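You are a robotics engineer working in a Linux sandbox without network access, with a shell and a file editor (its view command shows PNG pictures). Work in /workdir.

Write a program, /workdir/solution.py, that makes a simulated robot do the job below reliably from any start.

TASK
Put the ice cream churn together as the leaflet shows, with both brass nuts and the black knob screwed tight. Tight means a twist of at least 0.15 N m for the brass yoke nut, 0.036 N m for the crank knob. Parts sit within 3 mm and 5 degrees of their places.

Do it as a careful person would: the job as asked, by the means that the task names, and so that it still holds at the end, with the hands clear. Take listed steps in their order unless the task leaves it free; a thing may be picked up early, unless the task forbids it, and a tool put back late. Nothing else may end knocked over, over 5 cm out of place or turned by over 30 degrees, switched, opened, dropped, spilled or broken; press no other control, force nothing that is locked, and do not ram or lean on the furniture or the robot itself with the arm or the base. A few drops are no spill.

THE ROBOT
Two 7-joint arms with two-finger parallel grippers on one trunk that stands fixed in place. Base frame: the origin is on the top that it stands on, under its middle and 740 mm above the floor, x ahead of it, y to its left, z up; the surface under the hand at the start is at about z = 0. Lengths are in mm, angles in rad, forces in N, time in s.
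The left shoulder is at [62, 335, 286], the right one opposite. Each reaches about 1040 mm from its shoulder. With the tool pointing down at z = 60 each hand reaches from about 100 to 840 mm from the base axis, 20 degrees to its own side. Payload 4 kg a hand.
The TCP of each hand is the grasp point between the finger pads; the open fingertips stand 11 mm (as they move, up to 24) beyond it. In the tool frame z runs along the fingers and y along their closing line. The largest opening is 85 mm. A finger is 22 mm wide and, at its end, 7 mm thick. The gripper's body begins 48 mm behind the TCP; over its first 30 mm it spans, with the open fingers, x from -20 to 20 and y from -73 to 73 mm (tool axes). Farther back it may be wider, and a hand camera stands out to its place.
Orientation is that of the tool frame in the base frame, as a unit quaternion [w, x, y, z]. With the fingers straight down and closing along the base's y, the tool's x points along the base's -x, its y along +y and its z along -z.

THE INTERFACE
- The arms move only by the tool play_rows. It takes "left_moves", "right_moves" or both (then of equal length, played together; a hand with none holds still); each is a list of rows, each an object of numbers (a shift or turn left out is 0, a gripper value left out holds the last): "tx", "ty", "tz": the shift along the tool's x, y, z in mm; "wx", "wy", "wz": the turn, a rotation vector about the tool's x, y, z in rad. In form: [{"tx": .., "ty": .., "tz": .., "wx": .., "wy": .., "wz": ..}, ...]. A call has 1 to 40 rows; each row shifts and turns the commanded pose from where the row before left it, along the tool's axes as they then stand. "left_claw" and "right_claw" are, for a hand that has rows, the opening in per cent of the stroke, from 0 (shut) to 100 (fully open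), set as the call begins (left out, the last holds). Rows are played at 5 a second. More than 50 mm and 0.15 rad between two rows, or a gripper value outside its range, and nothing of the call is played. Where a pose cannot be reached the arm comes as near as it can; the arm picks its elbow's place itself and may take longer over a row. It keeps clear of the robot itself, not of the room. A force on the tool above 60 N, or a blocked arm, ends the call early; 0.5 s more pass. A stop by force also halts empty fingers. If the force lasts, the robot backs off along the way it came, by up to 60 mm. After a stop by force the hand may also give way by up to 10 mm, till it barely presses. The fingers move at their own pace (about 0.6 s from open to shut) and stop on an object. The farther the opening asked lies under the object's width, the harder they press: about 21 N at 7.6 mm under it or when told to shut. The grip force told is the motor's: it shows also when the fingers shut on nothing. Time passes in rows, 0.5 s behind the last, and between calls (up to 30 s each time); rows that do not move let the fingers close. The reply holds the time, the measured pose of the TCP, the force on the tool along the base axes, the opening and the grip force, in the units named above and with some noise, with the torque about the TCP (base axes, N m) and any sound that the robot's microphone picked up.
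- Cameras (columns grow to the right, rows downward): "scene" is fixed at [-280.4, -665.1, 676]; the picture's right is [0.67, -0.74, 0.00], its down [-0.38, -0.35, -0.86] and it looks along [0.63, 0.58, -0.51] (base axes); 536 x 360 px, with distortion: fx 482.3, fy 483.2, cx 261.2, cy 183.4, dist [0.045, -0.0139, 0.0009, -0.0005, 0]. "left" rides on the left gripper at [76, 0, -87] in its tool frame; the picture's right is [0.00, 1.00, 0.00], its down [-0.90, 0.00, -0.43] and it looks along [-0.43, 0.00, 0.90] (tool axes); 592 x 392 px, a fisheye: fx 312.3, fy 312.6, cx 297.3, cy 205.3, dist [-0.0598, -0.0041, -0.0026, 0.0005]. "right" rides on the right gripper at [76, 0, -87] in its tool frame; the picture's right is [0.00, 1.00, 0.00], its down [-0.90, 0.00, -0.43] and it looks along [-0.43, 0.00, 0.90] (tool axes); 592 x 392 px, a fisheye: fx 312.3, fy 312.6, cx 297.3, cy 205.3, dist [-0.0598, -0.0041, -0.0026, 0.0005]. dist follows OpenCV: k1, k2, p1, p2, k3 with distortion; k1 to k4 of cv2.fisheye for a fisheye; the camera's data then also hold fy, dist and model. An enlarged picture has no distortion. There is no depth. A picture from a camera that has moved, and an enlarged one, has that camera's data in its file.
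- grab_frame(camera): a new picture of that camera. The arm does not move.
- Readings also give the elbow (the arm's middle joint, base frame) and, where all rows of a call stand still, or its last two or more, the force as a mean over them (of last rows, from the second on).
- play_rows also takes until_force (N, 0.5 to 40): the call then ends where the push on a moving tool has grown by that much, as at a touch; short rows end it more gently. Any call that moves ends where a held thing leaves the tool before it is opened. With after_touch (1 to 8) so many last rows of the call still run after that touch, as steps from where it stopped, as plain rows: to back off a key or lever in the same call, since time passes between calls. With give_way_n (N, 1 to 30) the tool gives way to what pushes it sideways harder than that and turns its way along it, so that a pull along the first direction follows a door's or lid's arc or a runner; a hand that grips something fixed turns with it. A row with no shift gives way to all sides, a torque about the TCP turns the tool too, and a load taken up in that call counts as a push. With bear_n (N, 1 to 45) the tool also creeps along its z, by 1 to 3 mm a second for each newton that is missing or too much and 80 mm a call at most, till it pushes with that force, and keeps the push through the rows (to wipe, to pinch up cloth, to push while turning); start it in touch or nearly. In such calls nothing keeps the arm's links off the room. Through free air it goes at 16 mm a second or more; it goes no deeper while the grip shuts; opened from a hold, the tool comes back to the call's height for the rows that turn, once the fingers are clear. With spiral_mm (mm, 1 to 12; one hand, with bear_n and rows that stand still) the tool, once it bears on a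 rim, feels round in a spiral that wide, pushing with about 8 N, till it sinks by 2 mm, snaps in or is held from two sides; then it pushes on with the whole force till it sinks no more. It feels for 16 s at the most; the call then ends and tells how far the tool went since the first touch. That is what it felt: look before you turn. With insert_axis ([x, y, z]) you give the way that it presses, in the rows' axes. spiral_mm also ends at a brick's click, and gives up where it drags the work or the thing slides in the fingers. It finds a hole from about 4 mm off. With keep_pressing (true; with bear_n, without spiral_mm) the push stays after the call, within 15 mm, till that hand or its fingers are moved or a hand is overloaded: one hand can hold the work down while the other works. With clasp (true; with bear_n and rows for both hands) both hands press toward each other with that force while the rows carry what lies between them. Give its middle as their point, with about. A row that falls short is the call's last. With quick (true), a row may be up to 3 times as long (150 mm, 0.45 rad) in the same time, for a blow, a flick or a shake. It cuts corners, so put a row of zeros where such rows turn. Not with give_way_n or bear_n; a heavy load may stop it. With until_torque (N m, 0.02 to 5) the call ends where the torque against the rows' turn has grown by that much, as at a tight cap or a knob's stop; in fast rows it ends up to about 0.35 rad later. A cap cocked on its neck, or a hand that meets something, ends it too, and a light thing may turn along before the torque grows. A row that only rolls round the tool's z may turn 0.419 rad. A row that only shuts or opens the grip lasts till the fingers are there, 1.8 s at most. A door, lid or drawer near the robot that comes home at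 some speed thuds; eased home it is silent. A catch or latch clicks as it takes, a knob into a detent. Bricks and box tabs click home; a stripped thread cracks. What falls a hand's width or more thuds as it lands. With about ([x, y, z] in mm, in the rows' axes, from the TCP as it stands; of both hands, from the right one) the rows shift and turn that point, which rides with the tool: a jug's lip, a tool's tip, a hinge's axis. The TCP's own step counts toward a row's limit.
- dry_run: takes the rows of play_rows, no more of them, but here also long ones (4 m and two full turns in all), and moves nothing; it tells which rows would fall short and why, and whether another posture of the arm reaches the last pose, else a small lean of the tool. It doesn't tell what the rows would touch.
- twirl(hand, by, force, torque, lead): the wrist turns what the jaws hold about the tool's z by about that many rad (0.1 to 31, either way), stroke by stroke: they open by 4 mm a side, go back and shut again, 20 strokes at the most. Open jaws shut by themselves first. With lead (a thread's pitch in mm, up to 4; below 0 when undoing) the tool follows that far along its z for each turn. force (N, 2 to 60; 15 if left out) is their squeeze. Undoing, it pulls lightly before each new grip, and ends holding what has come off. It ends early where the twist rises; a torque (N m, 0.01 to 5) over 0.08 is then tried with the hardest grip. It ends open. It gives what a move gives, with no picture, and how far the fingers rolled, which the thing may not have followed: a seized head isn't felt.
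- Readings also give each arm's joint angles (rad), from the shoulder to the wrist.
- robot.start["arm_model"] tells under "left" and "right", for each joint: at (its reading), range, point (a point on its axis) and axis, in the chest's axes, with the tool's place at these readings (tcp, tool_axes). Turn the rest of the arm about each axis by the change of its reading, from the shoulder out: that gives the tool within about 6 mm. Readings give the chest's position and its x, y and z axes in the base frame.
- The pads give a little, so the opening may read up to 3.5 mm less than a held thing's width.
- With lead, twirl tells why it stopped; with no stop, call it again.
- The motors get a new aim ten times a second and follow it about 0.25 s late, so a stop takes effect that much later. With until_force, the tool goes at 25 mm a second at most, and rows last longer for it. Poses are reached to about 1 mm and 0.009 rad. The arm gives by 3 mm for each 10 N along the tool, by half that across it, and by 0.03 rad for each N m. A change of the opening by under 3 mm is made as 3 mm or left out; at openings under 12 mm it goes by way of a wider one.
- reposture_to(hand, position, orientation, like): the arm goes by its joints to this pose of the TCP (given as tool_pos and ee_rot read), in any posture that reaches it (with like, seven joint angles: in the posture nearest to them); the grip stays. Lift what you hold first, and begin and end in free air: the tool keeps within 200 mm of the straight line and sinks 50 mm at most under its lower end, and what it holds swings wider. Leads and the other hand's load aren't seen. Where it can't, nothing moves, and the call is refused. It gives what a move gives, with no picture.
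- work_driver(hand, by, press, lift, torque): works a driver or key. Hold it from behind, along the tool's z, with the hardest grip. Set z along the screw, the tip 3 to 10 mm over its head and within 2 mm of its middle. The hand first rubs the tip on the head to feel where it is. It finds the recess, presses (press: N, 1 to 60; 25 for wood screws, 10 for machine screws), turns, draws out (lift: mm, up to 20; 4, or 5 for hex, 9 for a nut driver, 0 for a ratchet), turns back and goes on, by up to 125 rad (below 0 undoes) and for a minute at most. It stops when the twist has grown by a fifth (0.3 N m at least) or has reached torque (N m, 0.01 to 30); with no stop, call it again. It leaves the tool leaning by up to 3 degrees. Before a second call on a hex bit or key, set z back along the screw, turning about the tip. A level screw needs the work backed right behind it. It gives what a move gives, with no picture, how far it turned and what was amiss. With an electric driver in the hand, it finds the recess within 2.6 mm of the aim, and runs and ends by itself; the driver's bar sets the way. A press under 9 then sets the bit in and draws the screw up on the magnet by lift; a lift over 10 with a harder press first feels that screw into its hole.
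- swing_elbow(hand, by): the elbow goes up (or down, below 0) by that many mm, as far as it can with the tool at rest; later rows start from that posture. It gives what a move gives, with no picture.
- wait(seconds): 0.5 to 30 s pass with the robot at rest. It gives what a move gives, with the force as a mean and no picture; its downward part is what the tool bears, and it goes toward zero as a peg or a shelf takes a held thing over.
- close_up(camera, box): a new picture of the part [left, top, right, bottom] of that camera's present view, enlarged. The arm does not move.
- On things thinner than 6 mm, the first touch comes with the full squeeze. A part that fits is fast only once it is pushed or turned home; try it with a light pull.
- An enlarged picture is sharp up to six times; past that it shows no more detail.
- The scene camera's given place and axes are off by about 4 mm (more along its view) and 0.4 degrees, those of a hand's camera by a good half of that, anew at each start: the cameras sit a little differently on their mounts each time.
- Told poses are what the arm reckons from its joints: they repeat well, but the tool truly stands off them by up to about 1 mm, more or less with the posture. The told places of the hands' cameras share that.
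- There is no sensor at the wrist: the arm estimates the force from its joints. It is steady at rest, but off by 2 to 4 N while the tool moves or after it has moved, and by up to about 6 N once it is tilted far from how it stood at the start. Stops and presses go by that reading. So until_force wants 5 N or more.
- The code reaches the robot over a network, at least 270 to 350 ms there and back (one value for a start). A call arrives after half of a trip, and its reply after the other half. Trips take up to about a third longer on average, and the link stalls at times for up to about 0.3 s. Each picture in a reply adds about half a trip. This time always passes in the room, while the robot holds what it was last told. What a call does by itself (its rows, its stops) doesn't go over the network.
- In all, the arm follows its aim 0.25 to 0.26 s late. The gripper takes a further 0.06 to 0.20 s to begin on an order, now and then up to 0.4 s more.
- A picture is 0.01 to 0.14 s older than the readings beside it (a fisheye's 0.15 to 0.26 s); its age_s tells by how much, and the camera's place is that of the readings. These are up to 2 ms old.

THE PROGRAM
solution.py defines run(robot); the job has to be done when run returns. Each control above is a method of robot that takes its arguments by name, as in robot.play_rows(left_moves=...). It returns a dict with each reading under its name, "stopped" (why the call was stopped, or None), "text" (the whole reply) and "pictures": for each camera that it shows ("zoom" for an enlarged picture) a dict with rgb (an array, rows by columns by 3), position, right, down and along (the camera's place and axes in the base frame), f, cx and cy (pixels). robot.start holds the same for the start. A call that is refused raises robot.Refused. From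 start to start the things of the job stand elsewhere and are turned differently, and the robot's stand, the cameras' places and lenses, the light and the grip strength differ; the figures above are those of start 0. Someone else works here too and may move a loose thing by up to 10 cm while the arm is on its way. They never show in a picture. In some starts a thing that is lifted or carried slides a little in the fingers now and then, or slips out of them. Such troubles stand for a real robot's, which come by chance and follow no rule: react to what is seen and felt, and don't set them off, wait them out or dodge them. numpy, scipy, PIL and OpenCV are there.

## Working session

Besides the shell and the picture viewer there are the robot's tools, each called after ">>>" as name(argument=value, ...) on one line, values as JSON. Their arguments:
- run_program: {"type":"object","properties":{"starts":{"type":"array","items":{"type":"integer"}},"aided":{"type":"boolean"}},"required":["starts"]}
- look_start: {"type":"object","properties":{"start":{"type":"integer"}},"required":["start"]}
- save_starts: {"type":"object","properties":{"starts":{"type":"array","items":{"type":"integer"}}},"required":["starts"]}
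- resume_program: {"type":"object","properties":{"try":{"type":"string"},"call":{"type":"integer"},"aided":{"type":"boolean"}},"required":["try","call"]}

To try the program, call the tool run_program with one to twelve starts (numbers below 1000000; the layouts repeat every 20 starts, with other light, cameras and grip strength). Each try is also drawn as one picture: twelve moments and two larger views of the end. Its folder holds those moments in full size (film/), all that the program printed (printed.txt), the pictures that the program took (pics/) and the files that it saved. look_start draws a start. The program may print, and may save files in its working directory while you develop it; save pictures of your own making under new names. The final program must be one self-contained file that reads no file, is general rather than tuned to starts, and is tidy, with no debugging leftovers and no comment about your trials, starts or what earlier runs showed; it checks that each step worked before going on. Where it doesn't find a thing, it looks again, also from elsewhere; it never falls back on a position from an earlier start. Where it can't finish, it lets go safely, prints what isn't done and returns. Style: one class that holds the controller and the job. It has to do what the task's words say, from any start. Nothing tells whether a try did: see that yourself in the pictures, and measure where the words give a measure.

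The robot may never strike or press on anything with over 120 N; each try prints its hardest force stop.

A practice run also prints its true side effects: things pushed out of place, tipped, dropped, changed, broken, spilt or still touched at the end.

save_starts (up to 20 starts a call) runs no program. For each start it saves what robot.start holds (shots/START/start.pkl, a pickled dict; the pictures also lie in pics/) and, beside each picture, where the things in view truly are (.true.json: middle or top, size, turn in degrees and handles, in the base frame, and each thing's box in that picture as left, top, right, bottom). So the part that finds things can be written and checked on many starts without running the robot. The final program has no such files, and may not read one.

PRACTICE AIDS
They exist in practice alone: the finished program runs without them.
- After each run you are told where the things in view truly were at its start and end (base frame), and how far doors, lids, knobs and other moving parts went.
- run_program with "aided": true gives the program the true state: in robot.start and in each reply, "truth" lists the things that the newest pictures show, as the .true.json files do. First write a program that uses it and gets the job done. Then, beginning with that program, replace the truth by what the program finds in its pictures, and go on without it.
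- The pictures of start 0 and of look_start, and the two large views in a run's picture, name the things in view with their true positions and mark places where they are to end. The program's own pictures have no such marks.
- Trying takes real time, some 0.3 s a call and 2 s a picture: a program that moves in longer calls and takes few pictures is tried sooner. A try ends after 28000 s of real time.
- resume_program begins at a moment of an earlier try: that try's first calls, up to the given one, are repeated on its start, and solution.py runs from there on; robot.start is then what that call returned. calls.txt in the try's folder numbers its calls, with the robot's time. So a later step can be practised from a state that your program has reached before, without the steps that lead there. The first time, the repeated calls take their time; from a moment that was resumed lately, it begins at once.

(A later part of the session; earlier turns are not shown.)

```bash
cd /workdir; cat src/a_geom.py src/b_parts.py
```

```text
"""Puts the ice cream churn together: can, dasher, cover, yoke, nuts, crank, knob.

Every part is known by its shape. The hand cameras find it by matching that shape's edges, on the
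table, in the fingers and on the churn. Poses are 4 x 4 matrices, in mm and rad.
"""
import heapq
from functools import cache
from itertools import product
from types import SimpleNamespace as Record

import cv2
import numpy as np
from scipy.ndimage import maximum_filter
from scipy.spatial import ConvexHull, cKDTree
from scipy.spatial.transform import Rotation

HANDS = ("left", "right")
X, Y, Z = np.eye(3)
DEG = np.pi / 180


# ---------------------------------------------------------------- poses

def shift(x, y=None, z=None):
    pose = np.eye(4)
    pose[:3, 3] = x if y is None else (x, y, z)
    return pose


def turn(vector, about=(0, 0, 0)):
    pose = np.eye(4)
    pose[:3, :3] = Rotation.from_rotvec(vector).as_matrix()
    pose[:3, 3] = about - pose[:3, :3] @ about
    return pose


def frame(x, y, z, origin):
    pose = np.eye(4)
    pose[:3] = np.c_[x, y, z, origin]
    return pose


def inverse(pose):
    back = np.eye(4)
    back[:3, :3] = pose[:3, :3].T
    back[:3, 3] = -pose[:3, :3].T @ pose[:3, 3]
    return back


def apply(pose, points):
    return np.asarray(points, float) @ pose[:3, :3].T + pose[:3, 3]


def rotvec(pose):
    return Rotation.from_matrix(pose[:3, :3]).as_rotvec()


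def norm(vectors):
    return np.linalg.norm(vectors, axis=-1)


def unit(vectors):
    return vectors / (norm(vectors)[..., None] + 1e-12)


def wrap(angle, period=2 * np.pi):
    return (angle + period / 2) % period - period / 2


def heading(pose):
    return np.arctan2(pose[1, 0], pose[0, 0])


def lean(pose):
    return np.arccos(np.clip(pose[2, 2], -1, 1))


def angle_between(a, b):
    return np.arccos(np.clip((np.sum(a[:3, :3] * b[:3, :3]) - 1) / 2, -1, 1))


def compass(angle):
    return np.array([np.cos(angle), np.sin(angle), 0.0])


def upright(origin, yaw=0.0):
    return shift(origin) @ turn(Z * yaw)


def pointing_down(origin, yaw=0.0, pitch=0.0):
    """A tool pose: at yaw 0 the camera is on the robot's side; pitch raises the camera."""
    return upright(origin, yaw) @ turn(Y * (np.pi + pitch))


# ---------------------------------------------------------------- shapes

def solid(corners, creases=True, seen=True):
    """The convex hull of corners, with its edges as rows: two ends, two face normals, sharpness."""
    corners = np.asarray(corners, float)
    hull = ConvexHull(corners)
    faces = hull.equations
    edges = []
    for face, others in enumerate(hull.neighbors if seen else ()):
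        for k, other in enumerate(others):
            flat = faces[face, :3] @ faces[other, :3]
            if other > face and flat < 0.99999:
                ends = corners[np.delete(hull.simplices[face], k)].ravel()
                edges.append([*ends, *faces[face, :3], *faces[other, :3], creases and flat < 0.85])
    return Record(edges=edges, planes=np.unique(faces.round(4), axis=0),
                  triangles=corners[hull.simplices])


def block(xs, ys, zs, **options):
    return solid(list(product(xs, ys, zs)), **options)


def circle(radius, z, x=0.0, sides=40):
    angles = np.arange(sides) * 2 * np.pi / sides
    radius = radius / np.cos(np.pi / sides)
    return np.c_[x + radius * np.cos(angles), radius * np.sin(angles), np.full(sides, float(z))]


def lathe(profile, x=0.0, sides=40, **options):
    return solid(np.vstack([circle(r, z, x, sides) for r, z in profile]), **options)


def mark(corners, normal=Z):
    """A closed line on a face, such as the mouth of a hole."""
    corners = np.asarray(corners, float)
    edges = [[*a, *b, *normal, *normal, True] for a, b in zip(corners, np.roll(corners, -1, 0))]
    return Record(edges=edges, planes=None, triangles=np.zeros((0, 3, 3)))


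def square(half, z):
    return [(half, half, z), (-half, half, z), (-half, -half, z), (half, -half, z)]


def shape(pieces, spacing=2.0, grain=5.0):
    """Joins solids and marks: samples along their edges, and a cloud of points on their faces."""
    edges = np.array([edge for piece in pieces for edge in piece.edges], float).reshape(-1, 13)
    spans = edges[:, 3:6] - edges[:, :3]
    counts = np.ceil(norm(spans) / spacing).astype(int)
    row = np.repeat(np.arange(len(edges)), counts)
    along = (np.arange(len(row)) - np.repeat(np.cumsum(counts) - counts, counts) + 0.5) / counts[row]
    solids = [piece for piece in pieces if piece.planes is not None]
    triangles = np.vstack([piece.triangles for piece in solids])
    cloud = []
    for triangle in triangles:
        n = int(np.ceil(norm(triangle - np.roll(triangle, 1, 0)).max() / grain))
        i, j = np.triu_indices(n + 1)
        cloud.append(np.c_[i, j - i, n - j] @ triangle / n)
    cloud = np.vstack(cloud)
    cloud = cloud[np.unique(np.floor(cloud / grain), axis=0, return_index=True)[1]]
    corners = np.unique(triangles.reshape(-1, 3), axis=0)
    centre = (corners.min(0) + corners.max(0)) / 2
    return Record(points=edges[row, :3] + along[:, None] * spans[row], tangents=unit(spans)[row],
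                  normals=edges[row, 6:12].reshape(-1, 2, 3), sharp=edges[row, 12] > 0,
                  lengths=(norm(spans) / counts)[row], solids=[bounded(piece) for piece in solids],
                  cloud=cloud, corners=corners, centre=centre, radius=norm(corners - centre).max())


def bounded(piece):
    corners = piece.triangles.reshape(-1, 3)
    centre = (corners.min(0) + corners.max(0)) / 2
    return Record(planes=piece.planes, corners=np.unique(corners, axis=0), centre=centre,
                  radius=norm(corners - centre).max())


def hidden(solids, points, eye, margin):
    """Which points are hidden from the eye by the solids, each grown by margin."""
    rays = eye - points
    ways = unit(rays)
    result = np.zeros(len(points), bool)
    for body in solids:
        near = norm(np.cross(body.centre - points, ways)) < body.radius + abs(margin)
        near = np.flatnonzero(near & ~result)
        if len(near):
            outside = points[near] @ body.planes[:, :3].T + body.planes[:, 3] - margin
            rate = rays[near] @ body.planes[:, :3].T + 1e-9
            reach = -outside / rate
            enter = np.where(rate < 0, reach, 0).max(1)
            leave = np.where(rate > 0, reach, 1).min(1)
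            result[near] = np.maximum(enter, 0) < np.minimum(leave, 1)
    return result


def fingertip(opening):
    """How far the fingertips stand beyond the TCP."""
    return 23.6 - 57.2 + np.sqrt(57.2 ** 2 - (opening / 2 - 5.3) ** 2)


def hand_boxes(opening):
    """The hand as boxes (low corner, high corner) in the tool frame; y is mirrored. Pads first."""
    half, tip = opening / 2, fingertip(opening)
    return np.array([
        [(-11, half, tip - 38), (11, half + 7.5, tip)],
        [(-8, half + 7, tip - 40), (8, half + 14.5, tip - 6.5)],
        [(-18, half + 1, tip - 60), (18, half + 17, tip - 36.5)],
        [(-15, half + 10, tip - 70), (15, half + 35, tip - 43)],
        [(-20, 0, -96), (20, 62 + 0.16 * opening, -48)],
        [(-40, 0, -300), (40, 42, -92)],
        [(40, 0, -126), (100, 16, -84)],
        [(-54, 0, -122), (-40, 16, -84)],
        [(40, 0, -170), (74, 49, -142)],
        [(-60, 0, -370), (60, 65, -260)]], float)


# ---------------------------------------------------------------- pictures

def project(view, points):
    """Pixels of points given in the base frame."""
    x, y, z = ((points - view.pose[:3, 3]) @ view.pose[:3, :3]).T
    if view.fisheye is None:
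        scale = 1 / np.maximum(z, 1.0)
    else:
        radius = np.hypot(x, y) + 1e-9
        angle = np.arctan2(radius, z)
        bent = np.minimum(angle, 1.2) ** 2
        scale = angle * np.polyval([*view.fisheye[::-1], 1], bent) / radius
    return np.stack([x * scale, y * scale], -1) * view.focal + view.middle


def sample(image, pixels):
    pixels = pixels.astype(np.float32)
    return cv2.remap(image, pixels[..., 0], pixels[..., 1], cv2.INTER_LINEAR,
                     borderMode=cv2.BORDER_REPLICATE)


def in_picture(view, pixels, border=6):
    rows, columns = view.image.shape[:2]
    inside = (pixels > border).all(-1) & (pixels < (columns - border, rows - border)).all(-1)
    if view.fisheye is not None:
        inside &= norm(pixels - view.middle) < 0.92 * view.focal[0]
    return inside


# ---------------------------------------------------------------- the things

STUD_X, STUD_TOP, LUG_TOP = 88.1, 144.0, 124.0
FOOT, BAR_TOP, YOKE_TOP = 5.5, 26.6, 35.0
DASHER_TOP, CRANK_REACH, BOARD_TOP = 165.0, 56.1, 9.0
BOARDS, NUTS = ("first board", "second board"), ("first nut", "second nut")


def pail_shape():
    pieces = [mark(circle(radius, z, sides=60))
              for radius, z in ((74.1, 122), (65, 122), (40.1, 33.6), (36.9, 33.6), (63.7, 0))]
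    for k in range(20):
        pieces.append(solid([(radius * np.cos(angle), radius * np.sin(angle), z)
                             for angle in np.array([k - 0.02, k + 1.02]) * np.pi / 10
                             for radius, z in ((73.6, 122), (66.5, 122), (63.7, 0), (54, 0))], seen=False))
    pieces.append(lathe([(55, 0), (55, 13.5)], sides=16, seen=False))
    for side in (-1, 1):
        pieces += [block((side * 70.3, side * 100.9), (-12.8, 12.8), (109, LUG_TOP), creases=False),
                   lathe([(3, LUG_TOP), (3, 143), (2, STUD_TOP)], side * STUD_X, 24, creases=False)]
    return shape(pieces, 3.0)


def stud_shape():
    return shape([lathe([(3, LUG_TOP + FOOT), (3, 143), (2, STUD_TOP)], sides=24, creases=False)], 0.7)


def robot_shape(shoulders):
    """The robot's own pillars, which hand and load have to keep clear of."""
    posts = [((0, 0), 45, 600), *((shoulder[:2], 58, shoulder[2] + 60) for shoulder in shoulders)]
    return shape([solid(np.vstack([circle(radius, z, sides=12) for z in (0, top)]) + (*place, 0), seen=False)
                  for place, radius, top in posts], grain=15)


def can_shape():
    return shape([lathe([(27.5, 0), (29, 1.5), (29, 108)]), mark(circle(27, 108))], 2.5)


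def shaft_pieces(start):
    return [lathe([(4.45, start), (4.45, 140.6), (3.5, 141.6)], sides=24, creases=False),
            block((-2.9, 2.9), (-2.9, 2.9), (141.6, 153.2)),
            lathe([(2.5, 153.2), (2.5, 164), (1.6, DASHER_TOP)], sides=24, creases=False)]


def dasher_shape():
    pieces = shaft_pieces(0)
    for side in (-1, 1):
        bars = [((side * 18.1, side * 24.65), (-1.8, 1.8), (2.3, 84.9))]
        bars += [((side * 4, side * 18.1), (-1.4, 1.4), z) for z in ((0, 6.6), (38.5, 45.8), (77.7, 84.5))]
        for out, across, z in bars:
            pieces += [block(out, across, z, creases=False), block(across, out, z, creases=False)]
    return shape(pieces, 1.2, 4.0)


def cover_shape():
    return shape([lathe([(23.5, 0), (25.7, 3), (25.7, 5.9)], creases=False),
                  lathe([(29.6, 5.9), (29.6, 8.9), (12, 12.9)]), lathe([(12, 12.9), (12, 24)]),
                  mark(circle(5.25, 24, sides=24)), mark(circle(5.25, 0, sides=24), -Z)], 2.0, 3.0)


def yoke_shape():
    pieces = [lathe([(25.85, 20.9), (25.85, 31.8), (10, YOKE_TOP)], creases=False),
              mark(circle(5.05, YOKE_TOP, sides=24))]
    for side in (-1, 1):
        pieces += [block((side * 69.9, side * 101), (-14, 14), (0, FOOT)),
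                   block((side * 63.3, side * 69.9), (-14, 14), (0, 24.6), creases=False),
                   block((side * 15, side * 69.6), (-14, 14), (19, BAR_TOP)),
                   mark(circle(3.95, FOOT, side * STUD_X, 24))]
    return shape(pieces, 2.5, 4.0)


def nut_shape():
    return shape([lathe([(12, 4.4), (13.7, 6.3), (13.7, 14.2), (12, 17)], creases=False),
                  lathe([(7.4, 0), (7.4, 4.4)], sides=24), mark(circle(12, 17)),
                  mark(circle(3.35, 17, sides=24)), mark(circle(3.35, 0, sides=24), -Z)], 1.5, 3.0)


def crank_shape():
    handle = [(5.5, 6.9), (8.9, 14.4), (10.3, 32.3), (7.45, 40.8), (6.2, 42)]
    return shape([lathe([(11.7, 0), (11.7, 12.2)]), block((10, 66), (-5.4, 5.4), (0, 6.9)),
                  lathe(handle, CRANK_REACH, 24, creases=False),
                  mark(square(3.17, 12.2)), mark(square(3.17, 0), -Z)], 1.5, 3.0)


def knob_shape():
    head = [(11.6, 15), (12.8, 16.6), (12.8, 24.5), (11.7, 26.4), (6, 29)]
    return shape([lathe([(8.8, 0), (8.8, 15)], sides=32), lathe(head, sides=32, creases=False),
                  mark(circle(2.8, 0, sides=24), -Z)], 1.5, 3.0)



def board_shape():
    return shape([block((-110, 110), (-100, 100), (0, BOARD_TOP))], 6.0, 6.0)


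def leaflet_shape():
    slope = np.array([0.5, 0, 0.866])
    face = np.cross(Y, -slope)
    pieces = [solid([s * slope + y * Y + x * X for s in (0, 305) for y in (-210, 210) for x in (0, 4)]),
              block((4, 193), (-210, 210), (0, 4), seen=False),
              solid([(x, y, z) for x, z in ((20, 0), (150, 0), (150, 240)) for y in (-150, 150)], seen=False)]
    for low, high, width in ((4, 93, 203), (93, 182, 101.5), (182, 271, 101.5), (93, 271, 203), (4, 271, 0.1)):
        corners = ((low, -width), (low, width), (high, width), (high, -width))
        pieces.append(mark([s * slope + y * Y + 0.3 * face for s, y in corners], face))
    return shape(pieces, 8.0, 8.0)


def rounded(half_x, half_y, radius, z):
    ring = circle(radius, z, sides=28) @ turn(Z * np.pi / 28)[:3, :3]
    return ring + np.sign(ring) * (half_x - radius, half_y - radius, 0)


def basket_shape():
    laundry = np.vstack([rounded(90, 75, 40, 45), rounded(50, 45, 40, 110)])
    return shape([solid(np.vstack([rounded(117, 97, 24, 0), rounded(122.5, 102.5, 28, 45)])),
                  mark(rounded(119, 99, 25, 45)), solid(laundry, seen=False)], 6.0, 5.0)


def thing(body, period, rests=((0, 0),), grips=(), dark=False):
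    """period: the turn after which it looks the same, 0 if round. rests: its tilts and rolls on
    the table. grips: where the fingers may hold it. Angles in degrees."""
    poses = []
    for (tilt, roll), ground in product(rests, (0, BOARD_TOP) if grips else (0,)):
        poses.append(resting(body, turn(Y * tilt * DEG) @ turn(Z * roll * DEG), ground))
    return Record(body=body, period=period * DEG, rests=poses, grips=grips, dark=dark,
                  pose=None, ruled_out=[])


def grip(width, low, high, x=0.0, ways=None, last=True):
    """A round stretch from low to high along a part's z. ways: the closing directions allowed,
    if not all. last: whether the part can be mounted in this grip."""
    return Record(width=width, low=low, high=high, x=x, ways=ways, last=last)


def resting(body, pose, ground=0.0):
    """The pose shifted so that the shape's middle is over the origin and its foot on the ground."""
    middle = apply(pose, body.centre)
    return shift(-middle[0], -middle[1], ground - apply(pose, body.corners)[:, 2].min()) @ pose


def catalogue():
    """All things on the table, in the order in which they are looked for."""
    every_side = ((0, 0), (180, 0), (90, 0))
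    leaning = ((0, 0), (90, 45), (90, 0), (40, 0), (40, 45), (60, 0), (60, 45))
    askew = [(15, roll) for roll in range(0, 360, 60)]
    things = {"pail": thing(pail_shape(), 180), "leaflet": thing(leaflet_shape(), 360),
              "basket": thing(basket_shape(), 180)}
    things.update({name: thing(board_shape(), 180) for name in BOARDS})
    things.update(
        yoke=thing(yoke_shape(), 180, ((0, 0), (180, 0), (65, 90), (14, 90)),
                   [grip(49.5, 20.9, 31.8, ways=(90, 270))]),
        can=thing(can_shape(), 0, ((0, 0), (90, 0)), [grip(58, 76, 108), grip(58, 4, 76, last=False)]),
        dasher=thing(dasher_shape(), 90, leaning, [
            grip(8.9, 120, 141), grip(8.9, 98, 120, last=False),
            grip(49.3, 10, 80, ways=(0, 90, 180, 270), last=False),
            grip(37.4, 10, 80, ways=(45, 135, 225, 315), last=False)]),
        cover=thing(cover_shape(), 0, ((0, 0), (180, 0), (14, 0)), [grip(24, 12.9, 24)]),
        crank=thing(crank_shape(), 360, ((0, 0), (90, 90), (90, -90), *askew),
                    [grip(23.6, 0, 12.2, ways=(90, 270)), grip(20, 16, 36, CRANK_REACH, last=False)]),
        knob=thing(knob_shape(), 0, every_side, [grip(25.6, 16.6, 24.5)], dark=True))
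    things.update({name: thing(nut_shape(), 0, every_side, [grip(27.2, 6.3, 14.2)]) for name in NUTS})
    return things
```

```bash
cd /workdir; cat src/d_arm.py src/e_plan.py
```

```text
# ---------------------------------------------------------------- the arms

def arm_layout(model, chest):
    """Shoulder, link lengths, joint senses and limits, from the arm's model stretched upright."""
    points = np.array([*model["point"], model["tcp"]], float)
    axes = np.array(model["axis"], float)
    for joint, angle in enumerate(model["at"]):
        back = turn(-angle * axes[joint], points[joint])
        points[joint + 1:] = apply(back, points[joint + 1:])
        axes[joint + 1:] = axes[joint + 1:] @ back[:3, :3].T
    return Record(shoulder=np.r_[points[0, :2], points[1, 2]] + chest, links=np.diff(points[1::2, 2]),
                  senses=np.sign(axes[:, 1] + axes[:, 2]), limits=np.array(model["range"])[:, 1])


def euler_angles(matrices):
    """Both sets of z-y-z angles of rotation matrices."""
    first = np.arctan2(matrices[..., 1, 2], matrices[..., 0, 2])
    second = np.arccos(np.clip(matrices[..., 2, 2], -1, 1))
    third = np.arctan2(matrices[..., 2, 1], -matrices[..., 2, 0])
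    return wrap(np.stack([np.stack([first, second, third], -1),
                          np.stack([first + np.pi, -second, third + np.pi], -1)], -2))


def postures(arm, poses):
    """Joint angles (pose, posture, joint) that reach the poses with the elbow up, and the room that
    each posture leaves to the limits, in rad."""
    poses = np.asarray(poses)[:, None]
    upper, fore, hand = arm.links
    line = poses[..., :3, 3] - hand * poses[..., :3, 2] - arm.shoulder
    span, line = norm(line)[..., None], unit(line)
    near = np.minimum((upper ** 2 - fore ** 2 + span ** 2) / (2 * span), upper - 0.01)
    up = unit(Z - line * line[..., 2:])
    out = np.cross(up, line) * np.sign(arm.shoulder[1])
    swing = np.arange(-30, 61, 15)[:, None] * DEG
    elbow = near * line + np.sqrt(upper ** 2 - near ** 2) * (np.cos(swing) * up + np.sin(swing) * out)
    first, second = unit(elbow), unit(span * line - elbow)
    hinge = unit(np.cross(first, second))
    shoulder, forearm = (np.stack([np.cross(hinge, link), hinge, link], -1) for link in (first, second))
    bend = np.arccos(np.clip((first * second).sum(-1), -1, 1))[..., None]
    inner = euler_angles(shoulder)
    outer = euler_angles(forearm.swapaxes(-1, -2) @ poses[..., :3, :3] * (-1, -1, 1))
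    joints = np.concatenate([np.concatenate([inner[..., i, :], bend, outer[..., j, :]], -1)
                             for i, j in product((0, 1), (0, 1))], 1) * arm.senses
    room = (arm.limits - np.abs(joints)).min(-1)
    return joints, np.minimum(room, (upper + fore - 8 - span[..., 0]) / 120)


def between(start, goal, step=45, angle=0.14, long_way=False):
    """Poses from start (left out) to goal along a straight line, swinging and rolling evenly."""
    axis = np.cross(start[:3, 2], goal[:3, 2])
    swing = unit(axis) * np.arctan2(norm(axis), start[:3, 2] @ goal[:3, 2])
    roll = heading(inverse(turn(swing) @ start) @ goal)
    roll -= long_way * np.copysign(2 * np.pi, roll)
    line = goal[:3, 3] - start[:3, 3]
    count = int(max(1, np.ceil(norm(line) / step), np.ceil(np.hypot(norm(swing), roll) / angle)))
    return [shift(line * part) @ turn(swing * part, start[:3, 3]) @ start @ turn(Z * roll * part)
            for part in np.arange(1, count + 1) / count]


def rows_through(poses):
    """The rows that lead from the first pose through the others."""
    steps = (inverse(a) @ b for a, b in zip(poses, poses[1:]))
    return [dict(zip(("tx", "ty", "tz", "wx", "wy", "wz"), map(float, (*step[:3, 3], *rotvec(step)))))
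            for step in steps]


def box_gaps(boxes, tool, columns):
    """For each box of a hand, the gap to the nearest of the points (3 x n); below 0 if one is inside."""
    back = inverse(tool).astype(np.float32)
    x, y, z = back[:3, :3] @ columns + back[:3, 3:]
    near = (np.abs(x - 20) < 115) & (np.abs(y) < 115) & (np.abs(z + 170) < 235)
    low = np.where(boxes[:, 0] == 0, (0, -99, 0), boxes[:, 0])
    gaps = [np.maximum(low[:, k, None] - values, values - boxes[:, 1, k, None])
            for k, values in enumerate((x[near], np.abs(y[near]), z[near]))]
    return np.maximum(np.maximum(gaps[0], gaps[1]), gaps[2]).min(1, initial=100)


# ---------------------------------------------------------------- room for the hand, and grips

BOX_SLACK = np.array([1.5, 1.5, 2.5, 3, 6, 8, 8, 8, 8, 12])
SPARE, RUN_UP, CEILING, WIDE_OPEN = 16.0, 35.0, 222.0, 85.0


@cache
def hand_corners(opening):
    """The corners of the hand's boxes, box by box."""
    corners = np.array([list(product(*box.T)) for box in hand_boxes(opening)])
    return np.concatenate([corners, corners * (1, -1, 1)], 1)


def hand_shape(boxes, grain=500):
    return shape([block(box[:, 0], side * box[:, 1], box[:, 2], creases=False)
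                  for box in boxes for side in (-1, 1)], 500, grain)


def ground(boards, points, margin=2.0):
    """The height of the table, or of a board, under the points."""
    on_board = np.zeros(points.shape[:-1], bool)
    for pose in boards:
        on_board |= (np.abs(apply(inverse(pose), points)[..., :2]) < np.array([110, 100]) + margin).all(-1)
    return on_board * BOARD_TOP


def clearance(scene, tool, opening, load=None):
    """The room in mm that a hand and its load (points in the tool frame) have to spare."""
    corners = apply(tool, hand_corners(opening))
    if ((corners[..., 2] - ground(scene.boards, corners)).min(1) < BOX_SLACK).any():
        return -10.0
    room = (box_gaps(hand_boxes(opening), tool, scene.columns) - BOX_SLACK).min()
    if load is not None and room > -1:
        room = min(room, scene.tree.query(apply(tool, load), distance_upper_bound=40)[0].min() - 3)
    return min(room, 30.0)


def lowest(tool, opening, load=None):
    low = apply(tool, hand_corners(opening))[..., 2].min()
    return low if load is None else min(low, apply(tool, load)[:, 2].min())


def way_up(scene, tool, opening, load=None):
    """The room along the freest straight way up from a pose, and that way per mm of height."""
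    ways = [Z] + [Z + 0.35 * compass(angle) for angle in np.arange(8) * np.pi / 4]
    if tool[2, 2] < -0.6:
        ways.insert(1, tool[:3, 2] / tool[2, 2])
    heights = np.arange(12, max(13, CEILING + 10 - lowest(tool, opening, load)), 22)
    best = (-np.inf, Z)
    for way in ways:
        room = min(clearance(scene, shift(way * height) @ tool, opening, load) for height in heights)
        if room > best[0] + 1.5:
            best = (room, way)
        if best[0] > 2:
            break
    return best


def crowding(room):
    """What it costs to have only this much room."""
    return max(0.0, 1 - room / 8) ** 2 * 2 if room >= 0 else np.inf


def strain(arm, tools):
    """What it costs an arm to reach each of the poses."""
    room = postures(arm, tools)[1].max(1)
    return np.where(room > 0.05, 5 * np.maximum(0, 0.35 - room), np.inf)


def cheapest_first(options, further_cost):
    """Yields (cost, option) from such pairs by rising cost, with a further cost reckoned only as needed."""
    heap = [(cost, False, k, option) for k, (cost, option) in enumerate(options) if np.isfinite(cost)]
    heapq.heapify(heap)
    while heap:
        cost, complete, k, option = heapq.heappop(heap)
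        if complete:
            yield cost, option
        elif np.isfinite(cost := cost + further_cost(option)):
            heapq.heappush(heap, (cost, True, k, option))


def pad_places(site, pitch):
    """The ways to lay the pads on a grip at this pitch, best first: (cost, tool pose about the grip's axis)."""
    stretch = np.linspace(site.low, site.high, 40)
    length = site.high - site.low
    places = {}
    for height, bite in product(np.linspace(site.high, site.low, int(length / 10) + 3), (4, 6, 8, 10, 14, 20, 28)):
        aside, depth = np.sin(pitch) * (stretch - height), np.cos(pitch) * (stretch - height) + bite
        on_pad = (np.abs(aside) < 10) & (depth > 1) & (depth < 34)
        covered = on_pad.mean() * length
        if covered > 3.5 and (abs(pitch) > 0.6 or height - bite * np.cos(pitch) > 1.5):
            cost = 2 * max(0, 1 - covered / min(length, 18)) + abs(aside[on_pad].mean()) / 12
            tool = pointing_down((0, 0, height), 0, pitch) @ shift(0, 0, bite - fingertip(site.width))
            places[tuple(np.round(tool[:3, 3] / 1.5))] = (cost + max(0, 1 - depth[on_pad].mean() / 10) + bite / 200, tool)
    return sorted(places.values(), key=lambda place: place[0])


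def fits_fingers(body, site, tool):
    """Whether the fingers can come round a part and shut on it, the tool's pose being in its frame."""
    trials = ((site.width + 4, 0), (site.width + SPARE / 2, 0), (site.width + SPARE / 2, RUN_UP / 2))
    return all(box_gaps(hand_boxes(opening), tool @ shift(0, 0, -back), body.cloud.T).min() > 0.7
               for opening, back in trials)


def approaches(item):
    """The sides from which to take hold of a part where it lies, from above or aslant."""
    up = item.pose[2, :3]
    level = np.arctan2(up[0], -up[1])
    for site, pitch in product(item.grips, np.arange(-165, 166, 15) * DEG):
        places = pad_places(site, pitch)
        ways = level + np.arange(0, 360, 15) * DEG if site.ways is None else np.array(site.ways) * DEG
        for way in ways if places else ():
            spin = upright((site.x, 0, 0), way - np.pi / 2)
            tool = item.pose @ spin @ places[0][1]
            if tool[2, 2] < -0.4 and abs(tool[2, 1]) < 0.6:
                yield Record(site=site, pitch=pitch, spin=spin, places=places, tool=tool, grasp=None,
                             cost=0.6 * (1 + tool[2, 2]) + 3 * abs(tool[2, 1]))


def best_grasp(scene, item, approach):
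    """The firmest grasp from this side that the part and its surroundings leave room for."""
    site, best = approach.site, Record(cost=np.inf)
    for (cost, place), spare in product(approach.places, (SPARE, SPARE / 2)):
        cost, tool, room = cost + (spare < SPARE), item.pose @ approach.spin @ place, np.inf
        for opening, back in ((site.width, 0), (site.width + spare, 0), (site.width + spare, RUN_UP)):
            if cost + crowding(room) < best.cost:
                room = min(room, clearance(scene, tool @ shift(0, 0, -back), opening))
        if cost + crowding(room) < best.cost and fits_fingers(item.body, site, approach.spin @ place):
            best = Record(cost=cost + crowding(room), site=site, place=place, tool=approach.spin @ place,
                          opening=site.width + spare)
    return best


def set_down_poses(body, held):
    """How a part held at this pose in the tool frame can be stood on the table: (cost, its pose),
    upright or else on its side."""
    closing = unit(held[1, :3] * (1, 1, 0))
    for cost, angle in ((0, 0), (5, np.pi / 2), (5, -np.pi / 2)):
        pose = resting(body, turn(closing * angle))
        rise = -(pose @ inverse(held))[2, 2]
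        if rise > -0.05 and (cost == 0 or rise > 0.4):
            yield cost + 2 * (1 - rise) ** 2, pose
```

```bash
cd /workdir; sed -n 1,420p src/f_job.py
```

```text
# ---------------------------------------------------------------- the job

ORDER = ("can", "dasher", "cover", "yoke", *NUTS, "crank", "knob")

# For each part: the height of its foot when it is put in place, and when it first meets the churn.
SEATS = {"can": (14, 144), "dasher": (18, 144), "cover": (116, 183), "yoke": (124, 164),
         NUTS[0]: (136, 144), NUTS[1]: (136, 144), "crank": (159, 183), "knob": (175.3, 183)}
SCREWED_DOWN = {NUTS[0]: 129.5, NUTS[1]: 129.5, "knob": 171.2}
LEVEL_DOUBT = (0.003, 0.003, 0.1, 3, 3, 0.7)
FINE = (2, 1.2, 0.7, 0.4, 0.25, 0.25)


class ChurnBuilder:
    """Drives the robot and does the job. A step that goes wrong raises RuntimeError and is tried anew."""

    def __init__(self, robot):
        self.robot, self.state = robot, robot.start
        self.arms, self.cameras = {}, {}
        for hand in HANDS:
            picture = robot.start["pictures"][hand]
            self.arms[hand] = arm_layout(robot.start["arm_model"][hand], robot.start["chest position"])
            self.cameras[hand] = Record(lens=make_view(picture, None), offset=np.eye(4),
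                                        mount=inverse(self.tool(hand)) @ told_pose(picture))
        self.things = catalogue()
        self.pillars = robot_shape([arm.shoulder for arm in self.arms.values()]).cloud
        self.stud, self.stud_sides = stud_shape(), {}
        self.mounted = []
        self.load = self.holder = None
        self.parked = set()
        self.surveys = 0

    # ------------------------------------------------------------ the arms

    def call(self, name, **arguments):
        reply = getattr(self.robot, name)(**arguments)
        if "clock" in reply:
            self.state = reply
        return reply

    def tool(self, hand):
        w, x, y, z = self.state[hand + "_ee_rot"]
        return frame(*Rotation.from_quat([x, y, z, w]).as_matrix().T, self.state[hand + "_tool_pos"])

    def opening(self, hand):
        return self.state[hand + "_gripper_width"]

    def carries(self, hand):
        return self.load is not None and self.load.hand == hand

    def free_hands(self):
        return [hand for hand in HANDS if not self.carries(hand) and hand != self.holder]

    def play(self, hand, rows, opening=None, **options):
        """Plays rows. Tells whether a touch ended them."""
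        if opening is not None:
            options[hand + "_claw"] = float(np.clip(100 * opening / WIDE_OPEN, 0, 100))
        self.parked.discard(hand)
        for first in range(0, len(rows), 40):
            reply = self.call("play_rows", **{hand + "_moves": rows[first:first + 40]}, **options)
            short = "out of reach" in reply["text"]
            if reply["stopped"] or short:
                break
        self.check_load(hand, reply["stopped"])
        if short or reply["stopped"] and not options.keys() & {"until_force", "bear_n"}:
            raise RuntimeError(f"the {hand} arm stopped short: {reply['stopped'] or 'out of reach'}")
        return bool(reply["stopped"])

    def check_load(self, hand, stopped):
        if self.carries(hand):
            if stopped:
                self.call("wait", seconds=0.5)
            if self.opening(hand) < self.load.site.width - 5:
                name, self.load = self.load.name, None
                raise RuntimeError(f"the {name} slipped out of the fingers")

    def move(self, hand, *goals, step=45, **options):
        """Goes in straight lines through the goals."""
        poses = [self.tool(hand)]
        for goal in goals:
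            poses += between(poses[-1], goal, step)
        return self.play(hand, rows_through(poses), **options)

    def roll(self, hand, angle, **options):
        count = int(abs(angle) / 0.41) + 1
        self.play(hand, [{"wz": float(angle / count)}] * count, **options)

    def set_fingers(self, hand, opening):
        self.play(hand, [{}], opening)

    def feel_down(self, hand, *goals):
        """Goes slowly through the goals, on a way that should be free."""
        if self.move(hand, *goals, until_force=12):
            self.move(hand, shift(0, 0, 8) @ self.tool(hand))
            raise RuntimeError(f"the {hand} hand met something on its way")

    def others(self, *skipped):
        """The things whose places are known, but for the boards and those skipped."""
        return [(item.body, item.pose, 0.5) for name, item in self.things.items()
                if item.pose is not None and name not in (*BOARDS, *skipped)]

    def scene(self, *skipped, extra=()):
        cloud = np.vstack([self.pillars, *extra, *(apply(pose, body.cloud) for body, pose, _ in self.others(*skipped))])
        boards = [self.things[name].pose for name in BOARDS if self.things[name].pose is not None]
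        return Record(cloud=cloud, columns=cloud.T.astype(np.float32, "C"), tree=cKDTree(cloud), boards=boards)

    def cargo(self, name, held):
        cloud = self.things[name].body.cloud
        return apply(held, cloud[::len(cloud) // 400 + 1])

    def effort(self, hand, tools):
        """What it costs a hand to go to each of these poses."""
        tools = np.asarray(tools)
        swing = np.array([angle_between(self.tool(hand), tool) for tool in tools])
        far = np.abs(tools[:, 1, 3] - self.arms[hand].shoulder[1]) / 400
        return strain(self.arms[hand], tools) + 0.15 * swing + far + 0.7 * (hand in self.parked)

    def dry_run(self, hand, poses):
        return self.call("dry_run", **{hand + "_moves": rows_through([self.tool(hand), *poses])})["text"]

    def travel(self, hand, goal, then=(), opening=None, may_swing=True):
        """Takes a hand up, across and down to the goal, if from there it can go on through `then`."""
        scene, start = self.scene(), self.tool(hand)
        load = self.cargo(self.load.name, self.load.held) if self.carries(hand) else None
        width = self.opening(hand) if opening is None else opening
        rise = way_up(scene, start, self.opening(hand), load)[1]
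        room, sink = way_up(scene, goal, width, load)
        if room < -1:
            return False

        def ends(level):
            return [shift(way * max(0, level - lowest(pose, width, load))) @ pose
                    for way, pose in ((rise, start), (sink, goal))]

        routes = []
        for long_way in (False, True):
            for level in CEILING + np.arange(0, 200, 25):
                up, down = ends(level)
                across = between(up, down, long_way=long_way)
                if all(lowest(pose, width, load) > CEILING - 5 and clearance(scene, pose, width, load) > 3
                       for pose in across):
                    roll = sum(row["wz"] for row in rows_through([up, *across]))
                    wrist = self.state[hand + "_joint angles"][6] + self.arms[hand].senses[6] * roll
                    routes.append((max(abs(wrist), 2) + 0.1 * abs(roll), up, across))
                    break
        verdict = ""
        for _, up, across in sorted(routes, key=lambda route: route[0]):
            verdict = self.dry_run(hand, [up, *across[2:-1:3], across[-1], goal, *then])
            if "would fall short" not in verdict:
                self.lift(hand, up)
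                self.move(hand, *across, opening=opening, step=45 if load is None else 23)
                break
        else:
            if not may_swing or "no clear posture" in verdict or not self.swing(hand, *ends(CEILING + 120), [goal, *then]):
                return False
            self.move(hand, ends(CEILING)[1], opening=opening)
        if norm(self.tool(hand)[:3, 3] - goal[:3, 3]) > 0.1:
            self.feel_down(hand, goal)
        return True

    def lift(self, hand, goal):
        if norm(self.tool(hand)[:3, 3] - goal[:3, 3]) > 0.1:
            self.move(hand, goal, step=25)

    def swing(self, hand, up, over, then):
        """Takes a hand from one high pose to another by its joints, into a posture that suits `then`."""
        if "would fall short" in self.dry_run(hand, [up]):
            return False
        self.lift(hand, up)
        joints, room = postures(self.arms[hand], [over, *then])
        smooth = np.abs(np.diff(joints, axis=0)).max((0, 2)) < 3
        change = np.abs(joints[0] - self.state[hand + "_joint angles"]).sum(-1)
        like = joints[0, (0.1 * change - 4 * np.minimum(room.min(0), 0.5) - 100 * smooth).argmin()]
        x, y, z, w = Rotation.from_matrix(over[:3, :3]).as_quat().tolist()
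        try:
            self.call("reposture_to", hand=hand, position=over[:3, 3].tolist(), orientation=[w, x, y, z],
                      like=like.tolist())
        except self.robot.Refused:
            return False
        self.check_load(hand, self.state["stopped"])
        return norm(self.tool(hand)[:3, 3] - over[:3, 3]) < 5 and "would fall short" not in self.dry_run(hand, then)

    def park(self, hand):
        """Takes a hand out of the way, to its own side."""
        if hand in self.parked or hand == self.holder:
            return
        side = np.sign(self.arms[hand].shoulder[1])
        for place, yaw in product(((300, 560, 390), (420, 520, 420)), (-150, 150, 90, -90)):
            goal = pointing_down(np.multiply(place, (1, side, 1)), side * yaw * DEG)
            if self.travel(hand, goal, opening=None if self.carries(hand) else WIDE_OPEN):
                self.parked.add(hand)
                return
        raise RuntimeError(f"the {hand} hand finds no way aside")

    def reach_first(self, plans, tries=10):
        """Travels to the goal of the first plan that works out, with the other hand out of the way."""
        failed = []
        for _, plan in plans:
            if any(plan.hand == other.hand and angle_between(plan.goal, other.goal) < 0.4
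                   and norm(plan.goal[:3, 3] - other.goal[:3, 3]) < 50 for other in failed):
                continue
            self.park(HANDS[plan.hand == HANDS[0]])
            if self.travel(plan.hand, plan.goal, plan.then, plan.opening, not self.carries(plan.hand)):
                return plan
            failed.append(plan)
            if len(failed) == tries:
                break
        for plan in failed:
            if self.carries(plan.hand) and self.travel(plan.hand, plan.goal, plan.then, plan.opening):
                return plan
        return None

    # ------------------------------------------------------------ looking

    def picture(self, hand, centre, radius=None, settle=True):
        """A hand camera's enlarged view of a ball, or a wide one round its centre."""
        if settle:
            self.call("wait", seconds=0.5)
        camera, tool = self.cameras[hand], self.tool(hand)
        camera.lens.pose = tool @ camera.mount @ camera.offset
        size = np.array(camera.lens.image.shape[1::-1])
        half = 135
        if radius is not None:
            span = np.arcsin(min(1, radius / norm(centre - camera.lens.pose[:3, 3])))
            half = np.clip(camera.lens.focal[0] * span, 50, 170)
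        middle = np.clip(project(camera.lens, np.array([centre], float))[0], half, size - half)
        box = [int(edge) for edge in (*(middle - half), *(middle + half))]
        picture = self.call("close_up", camera=hand, box=box)["pictures"]["zoom"]
        fingers = hand_shape(hand_boxes(self.opening(hand))[:5])
        view = make_view(picture, told_pose(picture) @ camera.offset, [(fingers, tool, 0.5)])
        view.told, view.hand = told_pose(picture), hand
        return view

    def face(self, eye, target, hands=None, yaws=range(0, 360, 30)):
        """Brings the camera of a free hand to the eye point, facing the target. Gives that hand."""
        scene, options = self.scene(), []
        sight = unit(np.subtract(target, eye))
        for hand in hands or self.free_hands():
            for yaw, pitch in product(yaws, (-15, 0, 15, 30, 45)):
                tool = pointing_down((0, 0, 0), yaw * DEG, pitch * DEG)
                x, y, z = sight @ tool[:3, :3]
                ahead, aside = np.arctan2(-x, z) / DEG, np.arcsin(y) / DEG
                if 0 < ahead < 33 and abs(aside) < 20:
                    tool[:3, 3] = eye - apply(tool, self.cameras[hand].mount[:3, 3])
                    cost = (abs(ahead - 16) + abs(aside)) / 35 + abs(pitch) / 60 + self.effort(hand, [tool])[0]
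                    options.append((cost, Record(hand=hand, goal=tool, then=(), opening=WIDE_OPEN)))
        plans = cheapest_first(options, lambda plan: crowding(clearance(scene, plan.goal, WIDE_OPEN) - 5))
        plan = self.reach_first(plans, 4)
        return plan and plan.hand

    def survey(self):
        """Wide views of the whole table, from other places each time."""
        rows = ((300, 440), (480, 230), (350, 560))[self.surveys % 3]
        self.surveys += 1
        views = []
        for k, y in enumerate(range(-380, 541, 80)):
            spot = np.array([rows[k % 2], y, 0.0])
            if hand := self.face(spot + 448 * Z, spot):
                views.append(self.picture(hand, spot))
        if len(views) < 2:
            raise RuntimeError("the hands cannot get a view of the table")
        return views

    def set_up(self):
        """Finds the pail, learns from it how the cameras sit, and finds everything else."""
        views = self.survey()
        self.take_stock(views, ("pail", "leaflet"))
        pail = self.things["pail"]
        if pail.pose is None:
            raise RuntimeError("the pail is not to be seen")
        for hand in sorted(HANDS, key=self.parked.__contains__):
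            centre, round_views = apply(pail.pose, (0, 0, 100)), []
            for yaw in (45, 135, 225, 315):
                if self.face(centre - 76 * compass(yaw * DEG) + 265 * Z, centre, [hand], [yaw]):
                    round_views.append(self.picture(hand, centre, 115))
            pose, offset = calibrate(pail.body, pail.pose, round_views)
            if len(round_views) < 3 or agreement(pail.body, pose, round_views)[0] < 0.6:
                raise RuntimeError("the pail is not where it was")
            self.cameras[hand].offset = offset
            self.note("pail", pose)
        for view in views:
            view.pose = view.told @ self.cameras[view.hand].offset
        self.things["leaflet"].pose = None
        self.take_stock(views, list(self.things)[1:])

    def loose_things(self):
        return [name for name in self.things if name not in self.mounted and not (self.load and self.load.name == name)]

    def note(self, name, pose):
        """Notes a thing's pose. What is mounted goes along with a pail that has moved."""
        item = self.things[name]
        if name == "pail":
            if pose is None:
                return
            old = pose if item.pose is None else item.pose
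            pose = upright(pose[:3, 3] * (1, 1, 0), heading(old) + wrap(heading(pose) - heading(old), np.pi))
            step = pose @ inverse(old)
            if norm(pose[:3, 3] - old[:3, 3]) + 90 * abs(heading(step)) > 3:
                for part in self.mounted:
                    self.things[part].pose = step @ self.things[part].pose
        item.pose = pose

    def still_there(self, name, views):
        """Whether the views leave no doubt that a thing is where it was, or hardly show that place."""
        item, others = self.things[name], self.others(name)
        views = [view for view in views if in_picture(view, project(view, apply(item.pose, [item.body.centre])), 30)[0]
                 and len(visible_edges(item.body, item.pose, view, others)) > 25]
        if len(views) < 2:
            return True
        pose = fit(item.body, item.pose, views, (0.05, 0.05, 0.1, 3, 3, 2) if item.grips else LEVEL_DOUBT, others)
        if agreement(item.body, pose, views, others)[0] < 0.3:
            return False
        if name == "pail":
            self.note(name, pose)
        return True

    def take_stock(self, views, names):
        """Searches the views for those of the things that are not where they were. Gives these."""
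        gone = [name for name in names if self.things[name].pose is None or not self.still_there(name, views)]
        volume = edge_volume(views) if gone else None
        for name in gone:
            self.note(name, None)
        for name in gone:
            others = self.others(name, *(self.mounted if name == "pail" else ()))
            if name in BOARDS:
                others += [(board.body, board.pose, 0.5) for board in map(self.things.get, BOARDS)
                           if board.pose is not None]
            pose, score = search(volume, views, self.things[name], others)
            self.note(name, pose if score > 0.48 else None)
        return gone

    def look_round(self, name):
        """Close and wide views of a thing from three sides."""
        item, others = self.things[name], self.others(name)
        centre, close, wide = apply(item.pose, item.body.centre), [], []
        top = centre + Z * (apply(item.pose, item.body.corners)[:, 2].max() - centre[2])
        for side in (90, 180, 270, 0, 135, 315, 225, 45):
            eye = centre + 75 * compass(side * DEG) + Z * max(345 - centre[2], 2.2 * item.body.radius)
            if any(hidden(body.solids, apply(inverse(pose), [top]), apply(inverse(pose), eye), 0)[0]
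                   for body, pose, _ in others if name not in self.mounted):
                continue
            if hand := self.face(eye, centre):
                close.append(self.picture(hand, centre, item.body.radius + 12))
                wide.append(self.picture(hand, centre, settle=False))
            if len(close) == 3:
                break
        return close, wide

    def inspect(self, name):
        """Measures a thing's pose from close by, and sees whether its neighbours are still there.
        Tells whether it was where it was thought to be."""
        item = self.things[name]
        close, wide = self.look_round(name)
        if len(close) < 2:
            raise RuntimeError(f"the hands cannot get a view of the {name}")
        neighbours = [other for other in self.loose_things() if other != name and self.things[other].pose is not None
                      and (other == "pail" or self.things[other].grips)]
        if not all([self.still_there(other, wide) for other in neighbours]):
            self.take_stock(self.survey(), self.loose_things())
            return False
        pose, score = self.measure(name, close)
        if score > 0.38:
            self.note(name, pose)
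            if name == "can" and name not in self.mounted:
                self.find_mouth(close)
            return True
        item.ruled_out = [item.pose]
        if name in self.mounted:
            self.mounted.remove(name)
        item.pose = None
        self.take_stock(wide, [name])
        return False

    def find_mouth(self, views):
        """Tells the can's ends apart: their outlines are alike, but the closed one looks plain."""
        can, others = self.things["can"], self.others("can")
        disc = np.vstack([circle(radius, 108, sides=24) for radius in (6, 12, 17, 21)])
        ways = sorted((can.pose, can.pose @ turn(X * np.pi, 54 * Z)), key=lambda pose: pose[0, 2] - 3 * pose[2, 2])
        for pose, other in (ways, ways[::-1]):
            if pose[2, 2] < 0.8:
                end = apply(pose, 108 * Z)
                hand = self.face(end + 220 * pose[:3, 2] + 300 * Z, end)
                views = [self.picture(hand, end, 80)] if hand else []
            contrasts = [contrast(view, apply(fit(can.body, pose, [view], (0.01, 0.01, 0.01, 2, 2, 1), others), disc), others)
                         for view in views]
            if any(contrasts):
                can.pose = pose if max(contrasts) > 0.14 else other
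                return

    def measure(self, name, views):
        """A part's pose in the views and how well it fits them; level if that fits as well."""
        item, others = self.things[name], self.others(name)
        spins = range(0, 360, 15) if name == "crank" and name in self.mounted else (0,)
        poses = [fit(item.body, item.pose @ turn(Z * spin * DEG), views, (0.15, 0.15, 0.15, 4, 4, 4), others)
                 for spin in spins]
        score, pose = max(((agreement(item.body, pose, views, others)[0], pose) for pose in poses),
                          key=lambda entry: entry[0])
        if abs(pose[2, 2]) > 0.97:
            axis = np.cross(pose[:3, 2], Z) * np.sign(pose[2, 2])
            level = turn(unit(axis) * np.arcsin(norm(axis)), apply(pose, item.body.centre)) @ pose
            level = fit(item.body, level, views, (0.002, 0.002, 0.1, 3, 3, 3), others)
            if agreement(item.body, level, views, others)[0] > score - 0.02:
                pose = level
        foot = apply(pose, item.body.corners)[:, 2].min()
        floor = BOARD_TOP if foot > BOARD_TOP / 2 + 1 else 0
        if abs(foot - floor) < 4 and name not in self.mounted:
            pose = shift(0, 0, floor - foot) @ pose
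        return pose, score

    def locate(self, name):
        """Makes sure where a part is, searching the table for it if need be."""
        item = self.things[name]
        for _ in range(4):
            if item.pose is None:
                self.take_stock(self.survey(), self.loose_things())
            if item.pose is not None and self.inspect(name):
                item.ruled_out = []
                return
        raise RuntimeError(f"the {name} is not to be found")

    def look_in_hand(self):
```

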